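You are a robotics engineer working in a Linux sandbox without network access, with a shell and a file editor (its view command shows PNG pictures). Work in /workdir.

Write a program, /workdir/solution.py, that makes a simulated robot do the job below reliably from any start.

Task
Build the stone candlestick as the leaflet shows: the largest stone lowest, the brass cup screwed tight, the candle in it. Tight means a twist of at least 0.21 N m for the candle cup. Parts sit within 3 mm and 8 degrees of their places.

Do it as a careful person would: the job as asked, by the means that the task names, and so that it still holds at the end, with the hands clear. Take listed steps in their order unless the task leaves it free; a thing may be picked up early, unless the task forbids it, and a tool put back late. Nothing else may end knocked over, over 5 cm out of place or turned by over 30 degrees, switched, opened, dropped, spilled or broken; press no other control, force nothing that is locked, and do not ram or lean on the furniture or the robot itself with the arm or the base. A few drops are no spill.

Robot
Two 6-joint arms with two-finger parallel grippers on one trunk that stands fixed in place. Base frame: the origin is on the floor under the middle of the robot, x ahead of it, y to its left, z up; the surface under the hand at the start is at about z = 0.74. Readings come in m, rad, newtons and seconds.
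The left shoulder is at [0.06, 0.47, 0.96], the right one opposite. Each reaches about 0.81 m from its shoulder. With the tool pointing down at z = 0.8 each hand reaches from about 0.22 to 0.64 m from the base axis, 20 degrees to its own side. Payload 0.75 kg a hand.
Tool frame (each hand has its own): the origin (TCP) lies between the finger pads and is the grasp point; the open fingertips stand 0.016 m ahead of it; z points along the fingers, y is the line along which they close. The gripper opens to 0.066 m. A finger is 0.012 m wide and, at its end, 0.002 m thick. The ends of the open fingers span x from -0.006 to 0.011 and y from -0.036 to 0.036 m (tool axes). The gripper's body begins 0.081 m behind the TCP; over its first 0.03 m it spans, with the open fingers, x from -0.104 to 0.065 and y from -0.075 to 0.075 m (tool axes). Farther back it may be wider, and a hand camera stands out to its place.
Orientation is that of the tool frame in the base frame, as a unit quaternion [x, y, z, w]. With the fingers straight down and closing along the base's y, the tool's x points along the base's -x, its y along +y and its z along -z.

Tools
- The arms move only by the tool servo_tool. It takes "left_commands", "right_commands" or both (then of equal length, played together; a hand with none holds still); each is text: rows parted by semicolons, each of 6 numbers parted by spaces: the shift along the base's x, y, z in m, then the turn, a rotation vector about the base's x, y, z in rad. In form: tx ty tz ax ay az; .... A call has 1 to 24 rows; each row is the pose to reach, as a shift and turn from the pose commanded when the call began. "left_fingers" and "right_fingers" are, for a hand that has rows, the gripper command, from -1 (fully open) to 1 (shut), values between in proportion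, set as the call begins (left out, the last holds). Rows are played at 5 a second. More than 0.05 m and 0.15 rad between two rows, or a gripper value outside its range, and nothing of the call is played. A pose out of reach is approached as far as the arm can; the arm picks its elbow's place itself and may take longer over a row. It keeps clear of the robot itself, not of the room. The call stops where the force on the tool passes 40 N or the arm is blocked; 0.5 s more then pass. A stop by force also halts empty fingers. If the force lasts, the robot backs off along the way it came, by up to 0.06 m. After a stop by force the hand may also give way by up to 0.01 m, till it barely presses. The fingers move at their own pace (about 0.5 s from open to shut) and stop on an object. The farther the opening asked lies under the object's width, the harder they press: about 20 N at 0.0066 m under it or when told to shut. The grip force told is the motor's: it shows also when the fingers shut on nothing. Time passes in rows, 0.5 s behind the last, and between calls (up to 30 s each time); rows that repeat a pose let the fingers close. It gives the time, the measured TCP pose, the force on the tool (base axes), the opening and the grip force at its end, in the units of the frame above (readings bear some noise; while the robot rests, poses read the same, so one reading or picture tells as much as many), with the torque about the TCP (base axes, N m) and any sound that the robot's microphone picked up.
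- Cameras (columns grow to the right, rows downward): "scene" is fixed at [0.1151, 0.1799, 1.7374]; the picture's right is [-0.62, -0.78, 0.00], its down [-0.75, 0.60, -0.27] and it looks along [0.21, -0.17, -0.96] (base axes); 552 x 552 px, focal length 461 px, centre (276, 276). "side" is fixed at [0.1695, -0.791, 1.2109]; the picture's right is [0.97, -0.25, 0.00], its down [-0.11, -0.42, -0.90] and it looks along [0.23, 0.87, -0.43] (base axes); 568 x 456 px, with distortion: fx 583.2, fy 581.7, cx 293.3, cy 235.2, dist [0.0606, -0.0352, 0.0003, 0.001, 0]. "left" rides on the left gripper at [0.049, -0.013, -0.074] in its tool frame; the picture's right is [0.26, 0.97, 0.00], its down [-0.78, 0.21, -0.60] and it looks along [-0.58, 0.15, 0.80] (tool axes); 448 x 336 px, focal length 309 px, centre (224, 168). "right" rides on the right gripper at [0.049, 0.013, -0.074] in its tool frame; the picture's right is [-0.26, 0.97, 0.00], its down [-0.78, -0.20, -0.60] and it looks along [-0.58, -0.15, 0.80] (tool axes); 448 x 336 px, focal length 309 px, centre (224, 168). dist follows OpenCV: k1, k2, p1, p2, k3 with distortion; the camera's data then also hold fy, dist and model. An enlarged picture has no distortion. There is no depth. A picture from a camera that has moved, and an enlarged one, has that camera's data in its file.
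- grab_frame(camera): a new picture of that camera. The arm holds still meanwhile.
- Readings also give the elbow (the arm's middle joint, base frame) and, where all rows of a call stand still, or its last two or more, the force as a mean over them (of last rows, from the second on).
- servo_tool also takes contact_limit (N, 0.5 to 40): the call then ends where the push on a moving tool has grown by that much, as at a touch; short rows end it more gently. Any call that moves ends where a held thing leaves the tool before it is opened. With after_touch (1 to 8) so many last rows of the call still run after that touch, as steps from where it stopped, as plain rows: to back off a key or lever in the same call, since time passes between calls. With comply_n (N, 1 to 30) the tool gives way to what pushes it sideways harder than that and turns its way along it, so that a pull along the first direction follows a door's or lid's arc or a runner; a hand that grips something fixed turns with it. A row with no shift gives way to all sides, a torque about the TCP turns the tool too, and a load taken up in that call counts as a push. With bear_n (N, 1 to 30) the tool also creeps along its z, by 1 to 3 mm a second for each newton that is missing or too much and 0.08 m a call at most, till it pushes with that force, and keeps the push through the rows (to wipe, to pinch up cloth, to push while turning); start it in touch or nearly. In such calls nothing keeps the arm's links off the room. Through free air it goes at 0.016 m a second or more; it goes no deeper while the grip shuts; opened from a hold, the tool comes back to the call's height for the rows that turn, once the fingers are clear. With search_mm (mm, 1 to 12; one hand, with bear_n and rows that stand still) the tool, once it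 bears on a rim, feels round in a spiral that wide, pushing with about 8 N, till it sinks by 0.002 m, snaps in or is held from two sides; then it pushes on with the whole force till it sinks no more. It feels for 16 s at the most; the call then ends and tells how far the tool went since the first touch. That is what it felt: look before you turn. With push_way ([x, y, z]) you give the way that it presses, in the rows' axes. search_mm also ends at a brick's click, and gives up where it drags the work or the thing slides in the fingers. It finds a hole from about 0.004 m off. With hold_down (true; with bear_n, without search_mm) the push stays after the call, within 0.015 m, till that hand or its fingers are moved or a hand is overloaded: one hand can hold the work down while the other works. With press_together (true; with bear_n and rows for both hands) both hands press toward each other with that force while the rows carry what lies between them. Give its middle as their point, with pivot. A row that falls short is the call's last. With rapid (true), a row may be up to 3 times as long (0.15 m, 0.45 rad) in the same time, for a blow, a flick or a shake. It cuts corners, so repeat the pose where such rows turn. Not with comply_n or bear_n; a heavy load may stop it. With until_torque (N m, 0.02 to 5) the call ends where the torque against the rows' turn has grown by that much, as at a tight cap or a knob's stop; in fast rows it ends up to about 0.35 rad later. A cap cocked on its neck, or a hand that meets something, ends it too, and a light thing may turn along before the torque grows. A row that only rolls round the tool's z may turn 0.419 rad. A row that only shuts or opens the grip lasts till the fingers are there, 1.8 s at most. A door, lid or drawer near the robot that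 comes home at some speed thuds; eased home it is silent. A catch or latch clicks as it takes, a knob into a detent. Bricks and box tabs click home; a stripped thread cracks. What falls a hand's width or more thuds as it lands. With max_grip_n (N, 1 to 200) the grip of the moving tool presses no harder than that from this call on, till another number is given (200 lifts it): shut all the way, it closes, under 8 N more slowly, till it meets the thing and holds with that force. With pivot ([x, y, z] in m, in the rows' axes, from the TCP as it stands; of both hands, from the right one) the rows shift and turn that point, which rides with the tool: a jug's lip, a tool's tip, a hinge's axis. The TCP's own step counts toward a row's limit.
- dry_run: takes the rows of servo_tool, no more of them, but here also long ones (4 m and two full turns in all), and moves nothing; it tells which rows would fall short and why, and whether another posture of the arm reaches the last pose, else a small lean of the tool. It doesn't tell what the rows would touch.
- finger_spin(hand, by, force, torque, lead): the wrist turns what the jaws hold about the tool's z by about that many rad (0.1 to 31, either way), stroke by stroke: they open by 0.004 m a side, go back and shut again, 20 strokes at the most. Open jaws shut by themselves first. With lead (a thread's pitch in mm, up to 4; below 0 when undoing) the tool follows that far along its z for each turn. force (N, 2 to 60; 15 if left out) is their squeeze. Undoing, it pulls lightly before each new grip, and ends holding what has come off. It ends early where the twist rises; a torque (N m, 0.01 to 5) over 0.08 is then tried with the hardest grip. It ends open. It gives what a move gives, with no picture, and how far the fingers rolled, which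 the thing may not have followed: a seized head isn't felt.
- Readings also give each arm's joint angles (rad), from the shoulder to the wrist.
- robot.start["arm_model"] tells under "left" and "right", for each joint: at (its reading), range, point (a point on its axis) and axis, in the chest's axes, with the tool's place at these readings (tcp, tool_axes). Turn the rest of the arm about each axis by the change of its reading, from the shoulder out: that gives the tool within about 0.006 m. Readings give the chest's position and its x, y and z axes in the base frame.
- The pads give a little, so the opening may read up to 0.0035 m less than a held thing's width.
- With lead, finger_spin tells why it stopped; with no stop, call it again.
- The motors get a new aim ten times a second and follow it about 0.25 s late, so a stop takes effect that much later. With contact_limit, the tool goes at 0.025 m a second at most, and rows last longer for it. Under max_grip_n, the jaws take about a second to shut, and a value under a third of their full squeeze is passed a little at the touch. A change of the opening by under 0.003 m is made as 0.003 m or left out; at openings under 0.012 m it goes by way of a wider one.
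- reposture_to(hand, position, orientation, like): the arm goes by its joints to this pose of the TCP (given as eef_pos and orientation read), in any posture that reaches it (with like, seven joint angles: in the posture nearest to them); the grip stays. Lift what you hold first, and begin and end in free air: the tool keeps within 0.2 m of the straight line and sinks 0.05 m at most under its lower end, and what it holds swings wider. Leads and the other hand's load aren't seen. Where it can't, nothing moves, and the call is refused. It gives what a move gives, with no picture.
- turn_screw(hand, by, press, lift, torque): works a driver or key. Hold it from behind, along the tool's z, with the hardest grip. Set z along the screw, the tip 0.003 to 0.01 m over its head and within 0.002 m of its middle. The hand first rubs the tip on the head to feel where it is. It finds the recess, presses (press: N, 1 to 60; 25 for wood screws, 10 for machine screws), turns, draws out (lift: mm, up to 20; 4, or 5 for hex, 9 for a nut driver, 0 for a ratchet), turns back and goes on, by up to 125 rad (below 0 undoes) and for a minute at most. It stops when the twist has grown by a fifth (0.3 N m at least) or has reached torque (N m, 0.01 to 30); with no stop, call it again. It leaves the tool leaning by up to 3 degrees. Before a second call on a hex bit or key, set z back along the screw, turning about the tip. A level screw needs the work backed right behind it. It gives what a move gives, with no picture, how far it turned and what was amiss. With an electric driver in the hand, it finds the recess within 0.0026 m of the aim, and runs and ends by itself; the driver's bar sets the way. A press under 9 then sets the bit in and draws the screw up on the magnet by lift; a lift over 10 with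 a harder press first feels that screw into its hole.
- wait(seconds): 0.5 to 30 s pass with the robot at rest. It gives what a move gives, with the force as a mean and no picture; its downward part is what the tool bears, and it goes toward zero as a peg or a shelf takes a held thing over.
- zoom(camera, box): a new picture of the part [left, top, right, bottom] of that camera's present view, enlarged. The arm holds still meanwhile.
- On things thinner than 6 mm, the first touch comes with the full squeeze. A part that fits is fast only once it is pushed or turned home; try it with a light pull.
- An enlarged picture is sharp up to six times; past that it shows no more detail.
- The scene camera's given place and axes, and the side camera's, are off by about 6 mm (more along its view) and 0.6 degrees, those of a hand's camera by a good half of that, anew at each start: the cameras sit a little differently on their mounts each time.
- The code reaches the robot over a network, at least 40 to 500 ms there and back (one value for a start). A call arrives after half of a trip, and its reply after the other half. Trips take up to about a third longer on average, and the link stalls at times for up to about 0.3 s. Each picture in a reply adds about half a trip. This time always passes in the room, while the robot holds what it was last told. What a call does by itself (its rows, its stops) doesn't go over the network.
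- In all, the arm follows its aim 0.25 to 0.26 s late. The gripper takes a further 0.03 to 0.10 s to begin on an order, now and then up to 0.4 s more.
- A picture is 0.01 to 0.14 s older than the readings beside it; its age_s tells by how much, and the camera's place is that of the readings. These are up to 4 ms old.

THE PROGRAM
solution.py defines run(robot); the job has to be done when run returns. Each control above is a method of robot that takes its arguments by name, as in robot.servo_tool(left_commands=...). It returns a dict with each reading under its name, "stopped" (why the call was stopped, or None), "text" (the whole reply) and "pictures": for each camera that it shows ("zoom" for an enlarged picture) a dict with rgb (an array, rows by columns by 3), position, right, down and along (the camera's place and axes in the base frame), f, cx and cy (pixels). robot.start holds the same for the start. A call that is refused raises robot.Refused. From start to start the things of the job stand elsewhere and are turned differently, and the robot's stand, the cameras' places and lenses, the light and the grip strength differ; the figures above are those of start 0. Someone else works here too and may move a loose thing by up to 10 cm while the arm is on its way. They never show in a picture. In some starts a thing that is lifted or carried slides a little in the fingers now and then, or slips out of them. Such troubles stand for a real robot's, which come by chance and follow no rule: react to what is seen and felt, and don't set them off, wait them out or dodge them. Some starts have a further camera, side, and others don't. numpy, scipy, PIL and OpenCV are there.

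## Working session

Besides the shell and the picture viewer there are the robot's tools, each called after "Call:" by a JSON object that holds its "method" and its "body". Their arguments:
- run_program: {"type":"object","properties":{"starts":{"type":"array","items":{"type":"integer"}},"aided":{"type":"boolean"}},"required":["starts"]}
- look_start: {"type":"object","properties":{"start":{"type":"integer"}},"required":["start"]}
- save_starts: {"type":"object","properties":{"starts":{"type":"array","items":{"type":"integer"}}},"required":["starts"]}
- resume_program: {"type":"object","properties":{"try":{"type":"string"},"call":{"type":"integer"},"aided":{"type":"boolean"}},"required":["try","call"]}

Start 0 reads:
time_s: 0.0
left_eef_pos: [0.2782, 0.0812, 1.0827]
left_orientation: [0.001, 1.0, 0.006, -0.004]
left_contact_force: [0.3, 0.5, 0.3]
left_ft_torque: [0.0, -0.02, -0.01]
left_finger_gap: 0.0661
left_gripper_force: 0.0
left_joint angles: [1.059, 0.333, 0.0, 1.042, 0.0, 1.78, 1.058]
left_elbow: [0.1362, 0.335, 1.2239]
right_eef_pos: [0.3807, -0.1723, 0.9896]
right_orientation: [-0.001, 1.0, -0.005, -0.005]
right_contact_force: [0.0, 0.6, 0.7]
right_ft_torque: [0.07, -0.03, -0.02]
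right_finger_gap: 0.0661
right_gripper_force: 0.0
right_joint angles: [0.749, 0.291, 0.0, 1.417, 0.0, 1.447, 0.745]
right_elbow: [0.1651, -0.3728, 1.2301]
chest position: [0.0, -0.0002, 0.9599]
chest axes: [[1.0, 0.0, 0.0], [0.0, 1.0, 0.0], [0.0, 0.0, 1.0]]
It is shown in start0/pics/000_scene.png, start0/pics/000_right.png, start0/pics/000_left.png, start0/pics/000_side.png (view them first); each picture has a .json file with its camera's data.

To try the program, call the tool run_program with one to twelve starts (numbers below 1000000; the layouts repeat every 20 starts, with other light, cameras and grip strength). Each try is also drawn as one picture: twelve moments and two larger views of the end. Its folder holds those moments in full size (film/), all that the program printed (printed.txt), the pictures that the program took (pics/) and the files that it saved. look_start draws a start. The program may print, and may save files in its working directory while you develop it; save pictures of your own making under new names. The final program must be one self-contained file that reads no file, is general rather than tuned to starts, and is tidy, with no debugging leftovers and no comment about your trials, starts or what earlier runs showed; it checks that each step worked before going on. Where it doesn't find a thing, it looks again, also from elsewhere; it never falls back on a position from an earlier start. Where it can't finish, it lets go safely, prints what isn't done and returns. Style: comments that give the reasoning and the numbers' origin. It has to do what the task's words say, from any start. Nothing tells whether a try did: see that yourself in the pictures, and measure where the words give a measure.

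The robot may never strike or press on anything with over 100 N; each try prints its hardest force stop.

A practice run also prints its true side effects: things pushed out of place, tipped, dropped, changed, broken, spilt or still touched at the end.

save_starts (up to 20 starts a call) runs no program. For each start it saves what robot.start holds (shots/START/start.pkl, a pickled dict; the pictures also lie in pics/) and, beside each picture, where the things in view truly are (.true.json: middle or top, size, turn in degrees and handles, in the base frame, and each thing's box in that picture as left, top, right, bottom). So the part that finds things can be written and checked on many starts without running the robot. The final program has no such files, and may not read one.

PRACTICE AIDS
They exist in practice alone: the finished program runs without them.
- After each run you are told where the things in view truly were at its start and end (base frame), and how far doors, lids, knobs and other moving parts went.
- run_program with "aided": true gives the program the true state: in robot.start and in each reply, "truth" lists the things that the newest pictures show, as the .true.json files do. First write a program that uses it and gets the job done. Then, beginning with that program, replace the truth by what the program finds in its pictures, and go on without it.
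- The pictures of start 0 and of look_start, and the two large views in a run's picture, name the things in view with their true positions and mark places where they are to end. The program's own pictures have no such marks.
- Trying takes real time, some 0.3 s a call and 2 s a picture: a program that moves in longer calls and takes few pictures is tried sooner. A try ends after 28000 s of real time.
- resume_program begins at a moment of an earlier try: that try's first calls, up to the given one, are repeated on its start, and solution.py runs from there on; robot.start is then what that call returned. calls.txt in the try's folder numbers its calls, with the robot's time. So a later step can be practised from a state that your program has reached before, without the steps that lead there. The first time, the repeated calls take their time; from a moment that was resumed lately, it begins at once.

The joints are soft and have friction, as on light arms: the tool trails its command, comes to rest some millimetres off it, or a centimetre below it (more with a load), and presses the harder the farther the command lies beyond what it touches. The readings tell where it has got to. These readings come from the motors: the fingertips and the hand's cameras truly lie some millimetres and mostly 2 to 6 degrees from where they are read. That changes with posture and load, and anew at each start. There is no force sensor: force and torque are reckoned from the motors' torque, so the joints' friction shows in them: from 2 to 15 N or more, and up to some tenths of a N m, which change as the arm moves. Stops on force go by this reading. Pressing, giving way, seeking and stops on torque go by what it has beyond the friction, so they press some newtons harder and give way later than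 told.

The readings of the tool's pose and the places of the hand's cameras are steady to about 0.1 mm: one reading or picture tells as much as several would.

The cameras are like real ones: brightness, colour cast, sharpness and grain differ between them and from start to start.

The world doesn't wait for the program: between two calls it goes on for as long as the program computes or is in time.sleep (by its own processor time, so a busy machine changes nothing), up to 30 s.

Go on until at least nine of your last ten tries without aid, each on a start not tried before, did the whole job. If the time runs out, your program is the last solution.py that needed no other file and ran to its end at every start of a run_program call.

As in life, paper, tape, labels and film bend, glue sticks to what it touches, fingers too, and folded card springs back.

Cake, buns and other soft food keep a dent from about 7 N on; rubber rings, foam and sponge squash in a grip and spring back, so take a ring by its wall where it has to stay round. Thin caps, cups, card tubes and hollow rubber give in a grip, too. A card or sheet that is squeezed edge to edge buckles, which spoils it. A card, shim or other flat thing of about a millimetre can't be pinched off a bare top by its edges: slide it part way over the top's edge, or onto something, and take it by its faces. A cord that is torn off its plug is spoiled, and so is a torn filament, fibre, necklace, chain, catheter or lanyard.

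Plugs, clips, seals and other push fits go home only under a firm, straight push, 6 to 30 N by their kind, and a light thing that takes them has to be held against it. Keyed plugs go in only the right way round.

```bash
cd /workdir; ls -laR . | head -60; nproc; free -g; python3 -c "import numpy, scipy, cv2, PIL; print(numpy.__version__, scipy.__version__, cv2.__version__, PIL.__version__)"; python3 --version; for f in start0/pics/*.json; do echo $f; cat $f; echo; done
```

```text
.:
total 16
drwxr-xr-x  4 agent agent 4096 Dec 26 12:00 .
drwxr-xr-x 22 root  root  4096 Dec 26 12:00 ..
drwxr-xr-x  2 agent agent 4096 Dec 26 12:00 pics
drwxr-xr-x  3 agent agent 4096 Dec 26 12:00 start0

./pics:
total 8
drwxr-xr-x 2 agent agent 4096 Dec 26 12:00 .
drwxr-xr-x 4 agent agent 4096 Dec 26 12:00 ..

./start0:
total 12
drwxr-xr-x 3 agent agent 4096 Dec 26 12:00 .
drwxr-xr-x 4 agent agent 4096 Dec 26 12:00 ..
drwxr-xr-x 2 agent agent 4096 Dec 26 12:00 pics

./start0/pics:
total 1264
drwxr-xr-x 2 agent agent   4096 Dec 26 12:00 .
drwxr-xr-x 3 agent agent   4096 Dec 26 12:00 ..
-rw-r--r-- 1 agent agent    196 Jan  1  1970 000_left.json
-rw-r--r-- 1 agent agent 193515 Jan  1  1970 000_left.png
-rw-r--r-- 1 agent agent    199 Jan  1  1970 000_right.json
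-rw-r--r-- 1 agent agent 194043 Jan  1  1970 000_right.png
-rw-r--r-- 1 agent agent    196 Jan  1  1970 000_scene.json
-rw-r--r-- 1 agent agent 484015 Jan  1  1970 000_scene.png
-rw-r--r-- 1 agent agent    274 Jan  1  1970 000_side.json
-rw-r--r-- 1 agent agent 386784 Jan  1  1970 000_side.png
2
               total        used        free      shared  buff/cache   available
Mem:               3           0           3           0           0           3
Swap:              0           0           0
2.3.5 1.16.1 4.12.0 12.3.0
Python 3.13.15
start0/pics/000_left.json
{"position": [0.2303, 0.067, 1.1571], "right": [-0.2551, 0.9668, 0.0114], "down": [0.7802, 0.1989, 0.593], "along": [0.5711, 0.1604, -0.8051], "f": 308.9, "cx": 224.0, "cy": 168.0, "age_s": 0.019}
start0/pics/000_right.json
{"position": [0.3335, -0.1586, 1.064], "right": [0.2542, 0.9671, -0.0129], "down": [0.782, -0.1976, 0.5911], "along": [0.5691, -0.1604, -0.8065], "f": 308.9, "cx": 224.0, "cy": 168.0, "age_s": 0.035}
start0/pics/000_scene.json
{"position": [0.1151, 0.1799, 1.7374], "right": [-0.6208, -0.784, 0.0], "down": [-0.7549, 0.5978, -0.27], "along": [0.2116, -0.1676, -0.9629], "f": 461.0, "cx": 276.0, "cy": 276.0, "age_s": 0.039}
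start0/pics/000_side.json
{"position": [0.1695, -0.791, 1.2109], "right": [0.967, -0.2546, 0.0], "down": [-0.1095, -0.4157, -0.9029], "along": [0.2299, 0.8731, -0.4298], "f": 583.2, "cx": 293.3, "cy": 235.2, "fy": 581.7, "dist": [0.0606, -0.0352, 0.0003, 0.001, 0], "model": "radial", "age_s": 0.043}
```

View /workdir/start0/pics/000_scene.png

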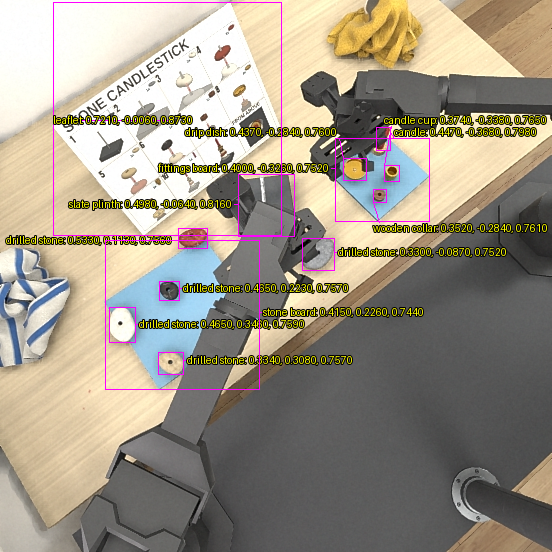

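View /workdir/start0/pics/000_right.png

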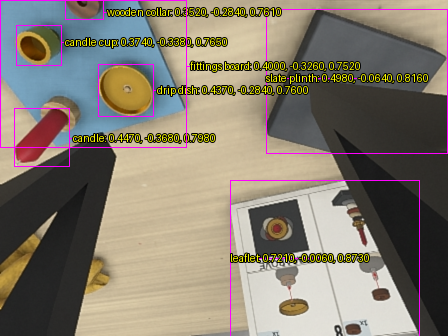

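View /workdir/start0/pics/000_left.png

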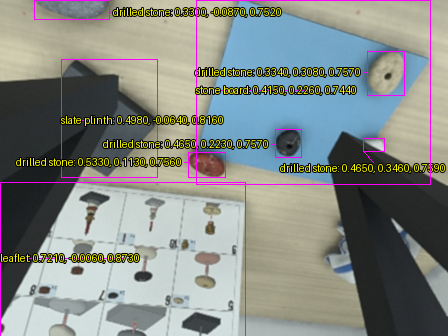

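View /workdir/start0/pics/000_side.png

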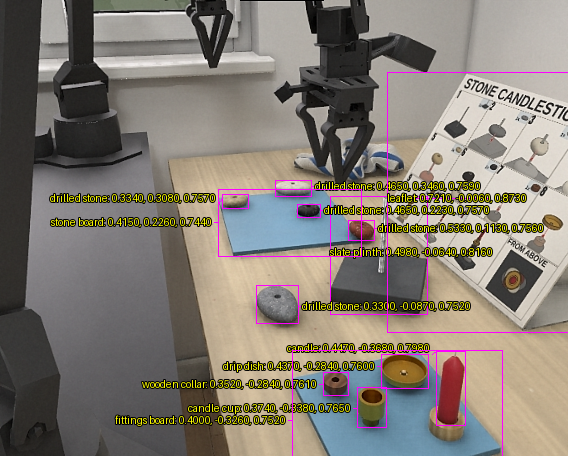

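Call:
{"method": "save_starts", "body": {"starts": [0,1,2,3,4,5,6,7,8,9,10,11,12,13,14,15,16,17,18,19]}}

```text
shots/0: start.pkl, pics/000_scene.true.json, pics/000_right.true.json, pics/000_left.true.json, pics/000_side.true.json
shots/1: start.pkl, pics/000_scene.true.json, pics/000_right.true.json, pics/000_left.true.json, pics/000_side.true.json
shots/2: start.pkl, pics/000_scene.true.json, pics/000_right.true.json, pics/000_left.true.json, pics/000_side.true.json
shots/3: start.pkl, pics/000_scene.true.json, pics/000_right.true.json, pics/000_left.true.json, pics/000_side.true.json
shots/4: start.pkl, pics/000_scene.true.json, pics/000_right.true.json, pics/000_left.true.json, pics/000_side.true.json
shots/5: start.pkl, pics/000_scene.true.json, pics/000_right.true.json, pics/000_left.true.json, pics/000_side.true.json
shots/6: start.pkl, pics/000_scene.true.json, pics/000_right.true.json, pics/000_left.true.json, pics/000_side.true.json
shots/7: start.pkl, pics/000_scene.true.json, pics/000_right.true.json, pics/000_left.true.json, pics/000_side.true.json
shots/8: start.pkl, pics/000_scene.true.json, pics/000_right.true.json, pics/000_left.true.json, pics/000_side.true.json
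shots/9: start.pkl, pics/000_scene.true.json, pics/000_right.true.json, pics/000_left.true.json, pics/000_side.true.json
shots/10: start.pkl, pics/000_scene.true.json, pics/000_right.true.json, pics/000_left.true.json, pics/000_side.true.json
shots/11: start.pkl, pics/000_scene.true.json, pics/000_right.true.json, pics/000_left.true.json, pics/000_side.true.json
shots/12: start.pkl, pics/000_scene.true.json, pics/000_right.true.json, pics/000_left.true.json, pics/000_side.true.json
shots/13: start.pkl, pics/000_scene.true.json, pics/000_right.true.json, pics/000_left.true.json, pics/000_side.true.json
shots/14: start.pkl, pics/000_scene.true.json, pics/000_right.true.json, pics/000_left.true.json, pics/000_side.true.json
shots/15: start.pkl, pics/000_scene.true.json, pics/000_right.true.json, pics/000_left.true.json, pics/000_side.true.json
shots/16: start.pkl, pics/000_scene.true.json, pics/000_right.true.json, pics/000_left.true.json, pics/000_side.true.json
shots/17: start.pkl, pics/000_scene.true.json, pics/000_right.true.json, pics/000_left.true.json, pics/000_side.true.json
shots/18: start.pkl, pics/000_scene.true.json, pics/000_right.true.json, pics/000_left.true.json, pics/000_side.true.json
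shots/19: start.pkl, pics/000_scene.true.json, pics/000_right.true.json, pics/000_left.true.json, pics/000_side.true.json
```

```bash
cd /workdir; ls -R shots | head -40; cat shots/0/pics/*scene*.true.json
```

```text
shots:
0
1
10
11
12
13
14
15
16
17
18
19
2
3
4
5
6
7
8
9

shots/0:
pics
start.pkl

shots/0/pics:
000_left.json
000_left.png
000_left.true.json
000_right.json
000_right.png
000_right.true.json
000_scene.json
000_scene.png
000_scene.true.json
000_side.json
000_side.png
000_side.true.json

{"time_s": 0.0, "things": [{"name": "slate plinth", "centre": [0.498, -0.064, 0.816], "size": [0.13, 0.13, 0.152], "yaw": -120.0, "tilt": 0, "foot_top_z": [0.74, 0.892], "box": [238, 174, 294, 236]}, {"name": "drilled stone", "centre": [0.33, -0.087, 0.752], "size": [0.086, 0.055, 0.024], "yaw": -84.0, "tilt": 0, "foot_top_z": [0.74, 0.764], "box": [302, 238, 334, 270]}, {"name": "drilled stone", "centre": [0.465, 0.346, 0.759], "size": [0.075, 0.052, 0.022], "yaw": -20.0, "tilt": 0, "foot_top_z": [0.748, 0.77], "box": [109, 307, 135, 342]}, {"name": "drilled stone", "centre": [0.533, 0.113, 0.756], "size": [0.066, 0.046, 0.021], "yaw": 60.0, "tilt": 22, "foot_top_z": [0.733, 0.779], "box": [178, 228, 207, 248]}, {"name": "drilled stone", "centre": [0.334, 0.308, 0.757], "size": [0.056, 0.042, 0.019], "yaw": 22.0, "tilt": 0, "foot_top_z": [0.748, 0.767], "box": [158, 352, 183, 374]}, {"name": "drilled stone", "centre": [0.465, 0.223, 0.757], "size": [0.046, 0.037, 0.018], "yaw": 12.0, "tilt": 0, "foot_top_z": [0.748, 0.766], "box": [159, 281, 179, 300]}, {"name": "wooden collar", "centre": [0.352, -0.284, 0.761], "size": [0.028, 0.028, 0.01], "yaw": 94.0, "tilt": 0, "foot_top_z": [0.756, 0.766], "box": [373, 189, 386, 202]}, {"name": "drip dish", "centre": [0.437, -0.284,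 0.76], "size": [0.054, 0.054, 0.009], "yaw": 94.0, "tilt": 0, "foot_top_z": [0.756, 0.765], "box": [343, 158, 366, 180]}, {"name": "candle", "centre": [0.447, -0.368, 0.798], "size": [0.021, 0.021, 0.1], "yaw": 94.0, "tilt": 0, "foot_top_z": [0.748, 0.848], "box": [376, 127, 390, 150]}, {"name": "candle cup", "centre": [0.374, -0.338, 0.765], "size": [0.029, 0.029, 0.034], "yaw": 157.0, "tilt": 0, "foot_top_z": [0.748, 0.782], "box": [384, 165, 399, 181]}, {"name": "fittings board", "centre": [0.4, -0.326, 0.752], "size": [0.17, 0.17, 0.024], "yaw": -86.0, "tilt": 0, "foot_top_z": [0.74, 0.764], "box": [335, 138, 429, 221]}, {"name": "stone board", "centre": [0.415, 0.226, 0.744], "size": [0.26, 0.23, 0.008], "yaw": -92.0, "tilt": 0, "foot_top_z": [0.74, 0.748], "box": [105, 240, 259, 389]}, {"name": "leaflet", "centre": [0.721, -0.006, 0.873], "size": [0.42, 0.193, 0.265], "yaw": -86.0, "tilt": 0, "foot_top_z": [0.74, 1.005], "box": [53, 2, 281, 235]}]}
```

```bash
cd /workdir; cat > look.py <<'E'
import pickle, json, numpy as np
from PIL import Image
for s in range(20):
    d=pickle.load(open(f'shots/{s}/start.pkl','rb'))
    if s==0:
        for k,v in d.items():
            if k!='pictures': print(k, repr(v)[:2500])
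    print(s, {k:(v['rgb'].shape, np.round(v['position'],2).tolist(), v['f']) for k,v in d['pictures'].items()})
ims=[Image.fromarray(pickle.load(open(f'shots/{s}/start.pkl','rb'))['pictures']['scene']['rgb']) for s in range(20)]
for j in range(0,20,6):
    W=Image.new('RGB',(1700,1140))
    for i,im in enumerate(ims[j:j+6]): W.paste(im,((i%3)*566,(i//3)*570))
    W.save(f'/tmp/m{j}.png')
E
python3 look.py
```

```text
stopped None
text 'time_s: 0.0\nleft_eef_pos: [0.2782, 0.0812, 1.0827]\nleft_orientation: [0.001, 1.0, 0.006, -0.004]\nleft_contact_force: [0.3, 0.5, 0.3]\nleft_ft_torque: [0.0, -0.02, -0.01]\nleft_finger_gap: 0.0661\nleft_gripper_force: 0.0\nleft_joint angles: [1.059, 0.333, 0.0, 1.042, 0.0, 1.78, 1.058]\nleft_elbow: [0.1362, 0.335, 1.2239]\nright_eef_pos: [0.3807, -0.1723, 0.9896]\nright_orientation: [-0.001, 1.0, -0.005, -0.005]\nright_contact_force: [0.0, 0.6, 0.7]\nright_ft_torque: [0.07, -0.03, -0.02]\nright_finger_gap: 0.0661\nright_gripper_force: 0.0\nright_joint angles: [0.749, 0.291, 0.0, 1.417, 0.0, 1.447, 0.745]\nright_elbow: [0.1651, -0.3728, 1.2301]\nchest position: [0.0, -0.0002, 0.9599]\nchest axes: [[1.0, 0.0, 0.0], [0.0, 1.0, 0.0], [0.0, 0.0, 1.0]]'
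time_s 0.0
left_eef_pos [0.2782, 0.0812, 1.0827]
left_orientation [0.001, 1.0, 0.006, -0.004]
left_contact_force [0.3, 0.5, 0.3]
left_ft_torque [0.0, -0.02, -0.01]
left_finger_gap 0.0661
left_gripper_force 0.0
left_joint angles [1.059, 0.333, 0.0, 1.042, 0.0, 1.78, 1.058]
left_elbow [0.1362, 0.335, 1.2239]
right_eef_pos [0.3807, -0.1723, 0.9896]
right_orientation [-0.001, 1.0, -0.005, -0.005]
right_contact_force [0.0, 0.6, 0.7]
right_ft_torque [0.07, -0.03, -0.02]
right_finger_gap 0.0661
right_gripper_force 0.0
right_joint angles [0.749, 0.291, 0.0, 1.417, 0.0, 1.447, 0.745]
right_elbow [0.1651, -0.3728, 1.2301]
chest position [0.0, -0.0002, 0.9599]
chest axes [[1.0, 0.0, 0.0], [0.0, 1.0, 0.0], [0.0, 0.0, 1.0]]
arm_model {'left': {'at': [1.05924, 0.33266, 0.0, 1.04214, 0.00035, 1.78041, 1.05749], 'range': [[-3.05433, 3.05433], [-1.81514, 1.22173], [0.0, 0.0], [0.03491, 3.10669], [-3.05433, 3.05433], [-1.8326, 2.19911], [-3.05433, 3.05433]], 'point': [[0.06, 0.47, -0.048], [0.06, 0.47, 0.0], [0.06, 0.47, 0.0], [0.1355, 0.3355, 0.2641], [0.2315, 0.1644, 0.3031], [0.2796, 0.0789, 0.3225], [0.2788, 0.0801, 0.2178]], 'axis': [[0.0, 0.0, -1.0], [0.872, 0.4895, 0.0], [0.0, 0.0, 0.0], [0.872, 0.4895, 0.0], [-0.4801, 0.8553, -0.1948], [0.872, 0.4894, -0.0004], [0.007, -0.0116, 0.9999]], 'slides': [False, False, False, False, False, False, False], 'tcp': [0.2782, 0.0812, 0.1228], 'tool_axes': [[-1.0, 0.0011, 0.0062], [0.0012, 0.9999, 0.0116], [-0.0062, 0.0116, -0.9999]]}, 'right': {'at': [0.74805, 0.29077, 0.0, 1.41703, -0.00035, 1.4474, 0.7456], 'range': [[-3.05433, 3.05433], [-1.81514, 1.22173], [0.0, 0.0], [0.03491, 3.10669], [-3.05433, 3.05433], [-1.8326, 2.19911], [-3.05433, 3.05433]], 'point': [[0.06, -0.47, -0.0481], [0.06, -0.47, 0.0], [0.06, -0.47, 0.0], [0.1649, -0.3727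, 0.2703], [0.3101, -0.2379, 0.243], [0.3827, -0.1705, 0.2294], [0.3817, -0.1715, 0.1246]], 'axis': [[0.0, 0.0, 1.0], [-0.6803, 0.733, 0.0], [0.0, 0.0, 0.0], [-0.6803, 0.733, 0.0], [0.7261, 0.6739, -0.1366], [-0.6803, 0.7329, -0.0003], [-0.0098, -0.0095, -0.9999]], 'slides': [False, False, False, False, False, False, False], 'tcp': [0.3808, -0.1724, 0.0296], 'tool_axes': [[-1.0, -0.0017, 0.0091], [-0.0018, 1.0, -0.0095], [-0.009, -0.0095, -0.9999]]}}
0 {'scene': ((552, 552, 3), [0.12, 0.18, 1.74], 461.0), 'right': ((336, 448, 3), [0.33, -0.16, 1.06], 308.9), 'left': ((336, 448, 3), [0.23, 0.07, 1.16], 308.9), 'side': ((456, 568, 3), [0.17, -0.79, 1.21], 583.2)}
1 {'scene': ((552, 552, 3), [0.52, 0.45, 1.77], 515.1), 'right': ((336, 448, 3), [0.3, -0.05, 1.08], 308.9), 'left': ((336, 448, 3), [0.31, 0.29, 1.12], 308.9), 'side': ((456, 568, 3), [0.45, -0.68, 1.26], 488.6)}
2 {'scene': ((552, 552, 3), [0.21, 0.33, 1.81], 592.2), 'right': ((336, 448, 3), [0.29, -0.1, 1.07], 308.9), 'left': ((336, 448, 3), [0.31, 0.2, 1.1], 308.9), 'side': ((456, 568, 3), [-0.31, -0.45, 1.18], 512.2)}
3 {'scene': ((552, 552, 3), [0.6, 0.13, 1.77], 509.0), 'right': ((336, 448, 3), [0.28, -0.13, 1.08], 308.9), 'left': ((336, 448, 3), [0.28, 0.13, 1.07], 308.9), 'side': ((456, 568, 3), [0.08, -0.75, 1.15], 617.6)}
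4 {'scene': ((552, 552, 3), [0.87, 0.5, 1.36], 468.3), 'right': ((336, 448, 3), [0.33, -0.17, 1.09], 308.9), 'left': ((336, 448, 3), [0.3, 0.05, 1.08], 308.9), 'side': ((456, 568, 3), [0.23, -0.81, 1.2], 526.7)}
5 {'scene': ((552, 552, 3), [-0.0, 0.24, 2.08], 709.6), 'right': ((336, 448, 3), [0.27, -0.14, 1.14], 308.9), 'left': ((336, 448, 3), [0.27, 0.14, 1.11], 308.9), 'side': ((456, 568, 3), [0.1, -0.71, 1.09], 609.0)}
6 {'scene': ((552, 552, 3), [0.52, 0.19, 1.73], 467.8), 'right': ((336, 448, 3), [0.27, -0.15, 1.17], 308.9), 'left': ((336, 448, 3), [0.29, 0.09, 1.09], 308.9), 'side': ((456, 568, 3), [0.29, -0.82, 1.23], 517.4)}
7 {'scene': ((552, 552, 3), [0.62, 0.26, 1.76], 473.3), 'right': ((336, 448, 3), [0.3, -0.07, 1.1], 308.9), 'left': ((336, 448, 3), [0.34, 0.27, 1.09], 308.9), 'side': ((456, 568, 3), [0.08, -0.94, 1.3], 617.6)}
8 {'scene': ((552, 552, 3), [0.57, 0.1, 1.79], 500.9), 'right': ((336, 448, 3), [0.27, -0.15, 1.1], 308.9), 'left': ((336, 448, 3), [0.23, 0.08, 1.15], 308.9), 'side': ((456, 568, 3), [0.17, -0.86, 1.11], 612.5)}
9 {'scene': ((552, 552, 3), [0.1, 0.43, 2.05], 758.3), 'right': ((336, 448, 3), [0.29, -0.09, 1.09], 308.9), 'left': ((336, 448, 3), [0.27, 0.14, 1.13], 308.9), 'side': ((456, 568, 3), [-0.23, -0.39, 1.24], 510.1)}
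10 {'scene': ((552, 552, 3), [-0.12, -0.01, 2.07], 758.3), 'right': ((336, 448, 3), [0.31, -0.21, 1.08], 308.9), 'left': ((336, 448, 3), [0.3, 0.02, 1.06], 308.9), 'side': ((456, 568, 3), [0.17, -0.82, 1.16], 564.5)}
11 {'scene': ((552, 552, 3), [0.45, 0.26, 1.76], 520.0), 'right': ((336, 448, 3), [0.25, -0.18, 1.16], 308.9), 'left': ((336, 448, 3), [0.23, 0.06, 1.13], 308.9), 'side': ((456, 568, 3), [0.34, -0.83, 1.2], 487.6)}
12 {'scene': ((552, 552, 3), [0.59, -0.02, 1.79], 540.6), 'right': ((336, 448, 3), [0.28, -0.13, 1.08], 308.9), 'left': ((336, 448, 3), [0.23, 0.09, 1.16], 308.9), 'side': ((456, 568, 3), [0.1, -0.8, 1.09], 617.6)}
13 {'scene': ((552, 552, 3), [0.55, 0.2, 1.81], 498.9), 'right': ((336, 448, 3), [0.33, -0.16, 1.07], 308.9), 'left': ((336, 448, 3), [0.33, 0.17, 1.07], 308.9), 'side': ((456, 568, 3), [-0.27, -0.46, 1.12], 494.1)}
14 {'scene': ((552, 552, 3), [0.37, 0.39, 1.78], 558.5), 'right': ((336, 448, 3), [0.29, -0.1, 1.07], 308.9), 'left': ((336, 448, 3), [0.28, 0.12, 1.1], 308.9), 'side': ((456, 568, 3), [0.07, -0.79, 1.18], 551.9)}
15 {'scene': ((552, 552, 3), [0.19, -0.17, 1.77], 424.2), 'right': ((336, 448, 3), [0.21, -0.11, 1.16], 308.9), 'left': ((336, 448, 3), [0.33, 0.17, 1.08], 308.9), 'side': ((456, 568, 3), [0.35, -0.82, 1.18], 469.3)}
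16 {'scene': ((552, 552, 3), [0.69, 0.4, 2.04], 670.7), 'right': ((336, 448, 3), [0.22, -0.09, 1.15], 308.9), 'left': ((336, 448, 3), [0.27, 0.14, 1.12], 308.9), 'side': ((456, 568, 3), [0.24, -0.74, 1.24], 529.6)}
17 {'scene': ((552, 552, 3), [0.24, 0.09, 1.8], 514.5), 'right': ((336, 448, 3), [0.39, -0.28, 1.1], 308.9), 'left': ((336, 448, 3), [0.3, 0.07, 1.11], 308.9), 'side': ((456, 568, 3), [0.04, -0.78, 1.19], 604.0)}
18 {'scene': ((552, 552, 3), [0.02, 0.28, 2.08], 678.2), 'right': ((336, 448, 3), [0.33, -0.17, 1.08], 308.9), 'left': ((336, 448, 3), [0.23, 0.08, 1.14], 308.9), 'side': ((456, 568, 3), [0.26, -0.82, 1.18], 504.9)}
19 {'scene': ((552, 552, 3), [0.17, 0.19, 1.74], 510.6), 'right': ((336, 448, 3), [0.35, -0.31, 1.13], 308.9), 'left': ((336, 448, 3), [0.23, 0.07, 1.16], 308.9), 'side': ((456, 568, 3), [0.29, -0.85, 1.08], 496.5)}
```

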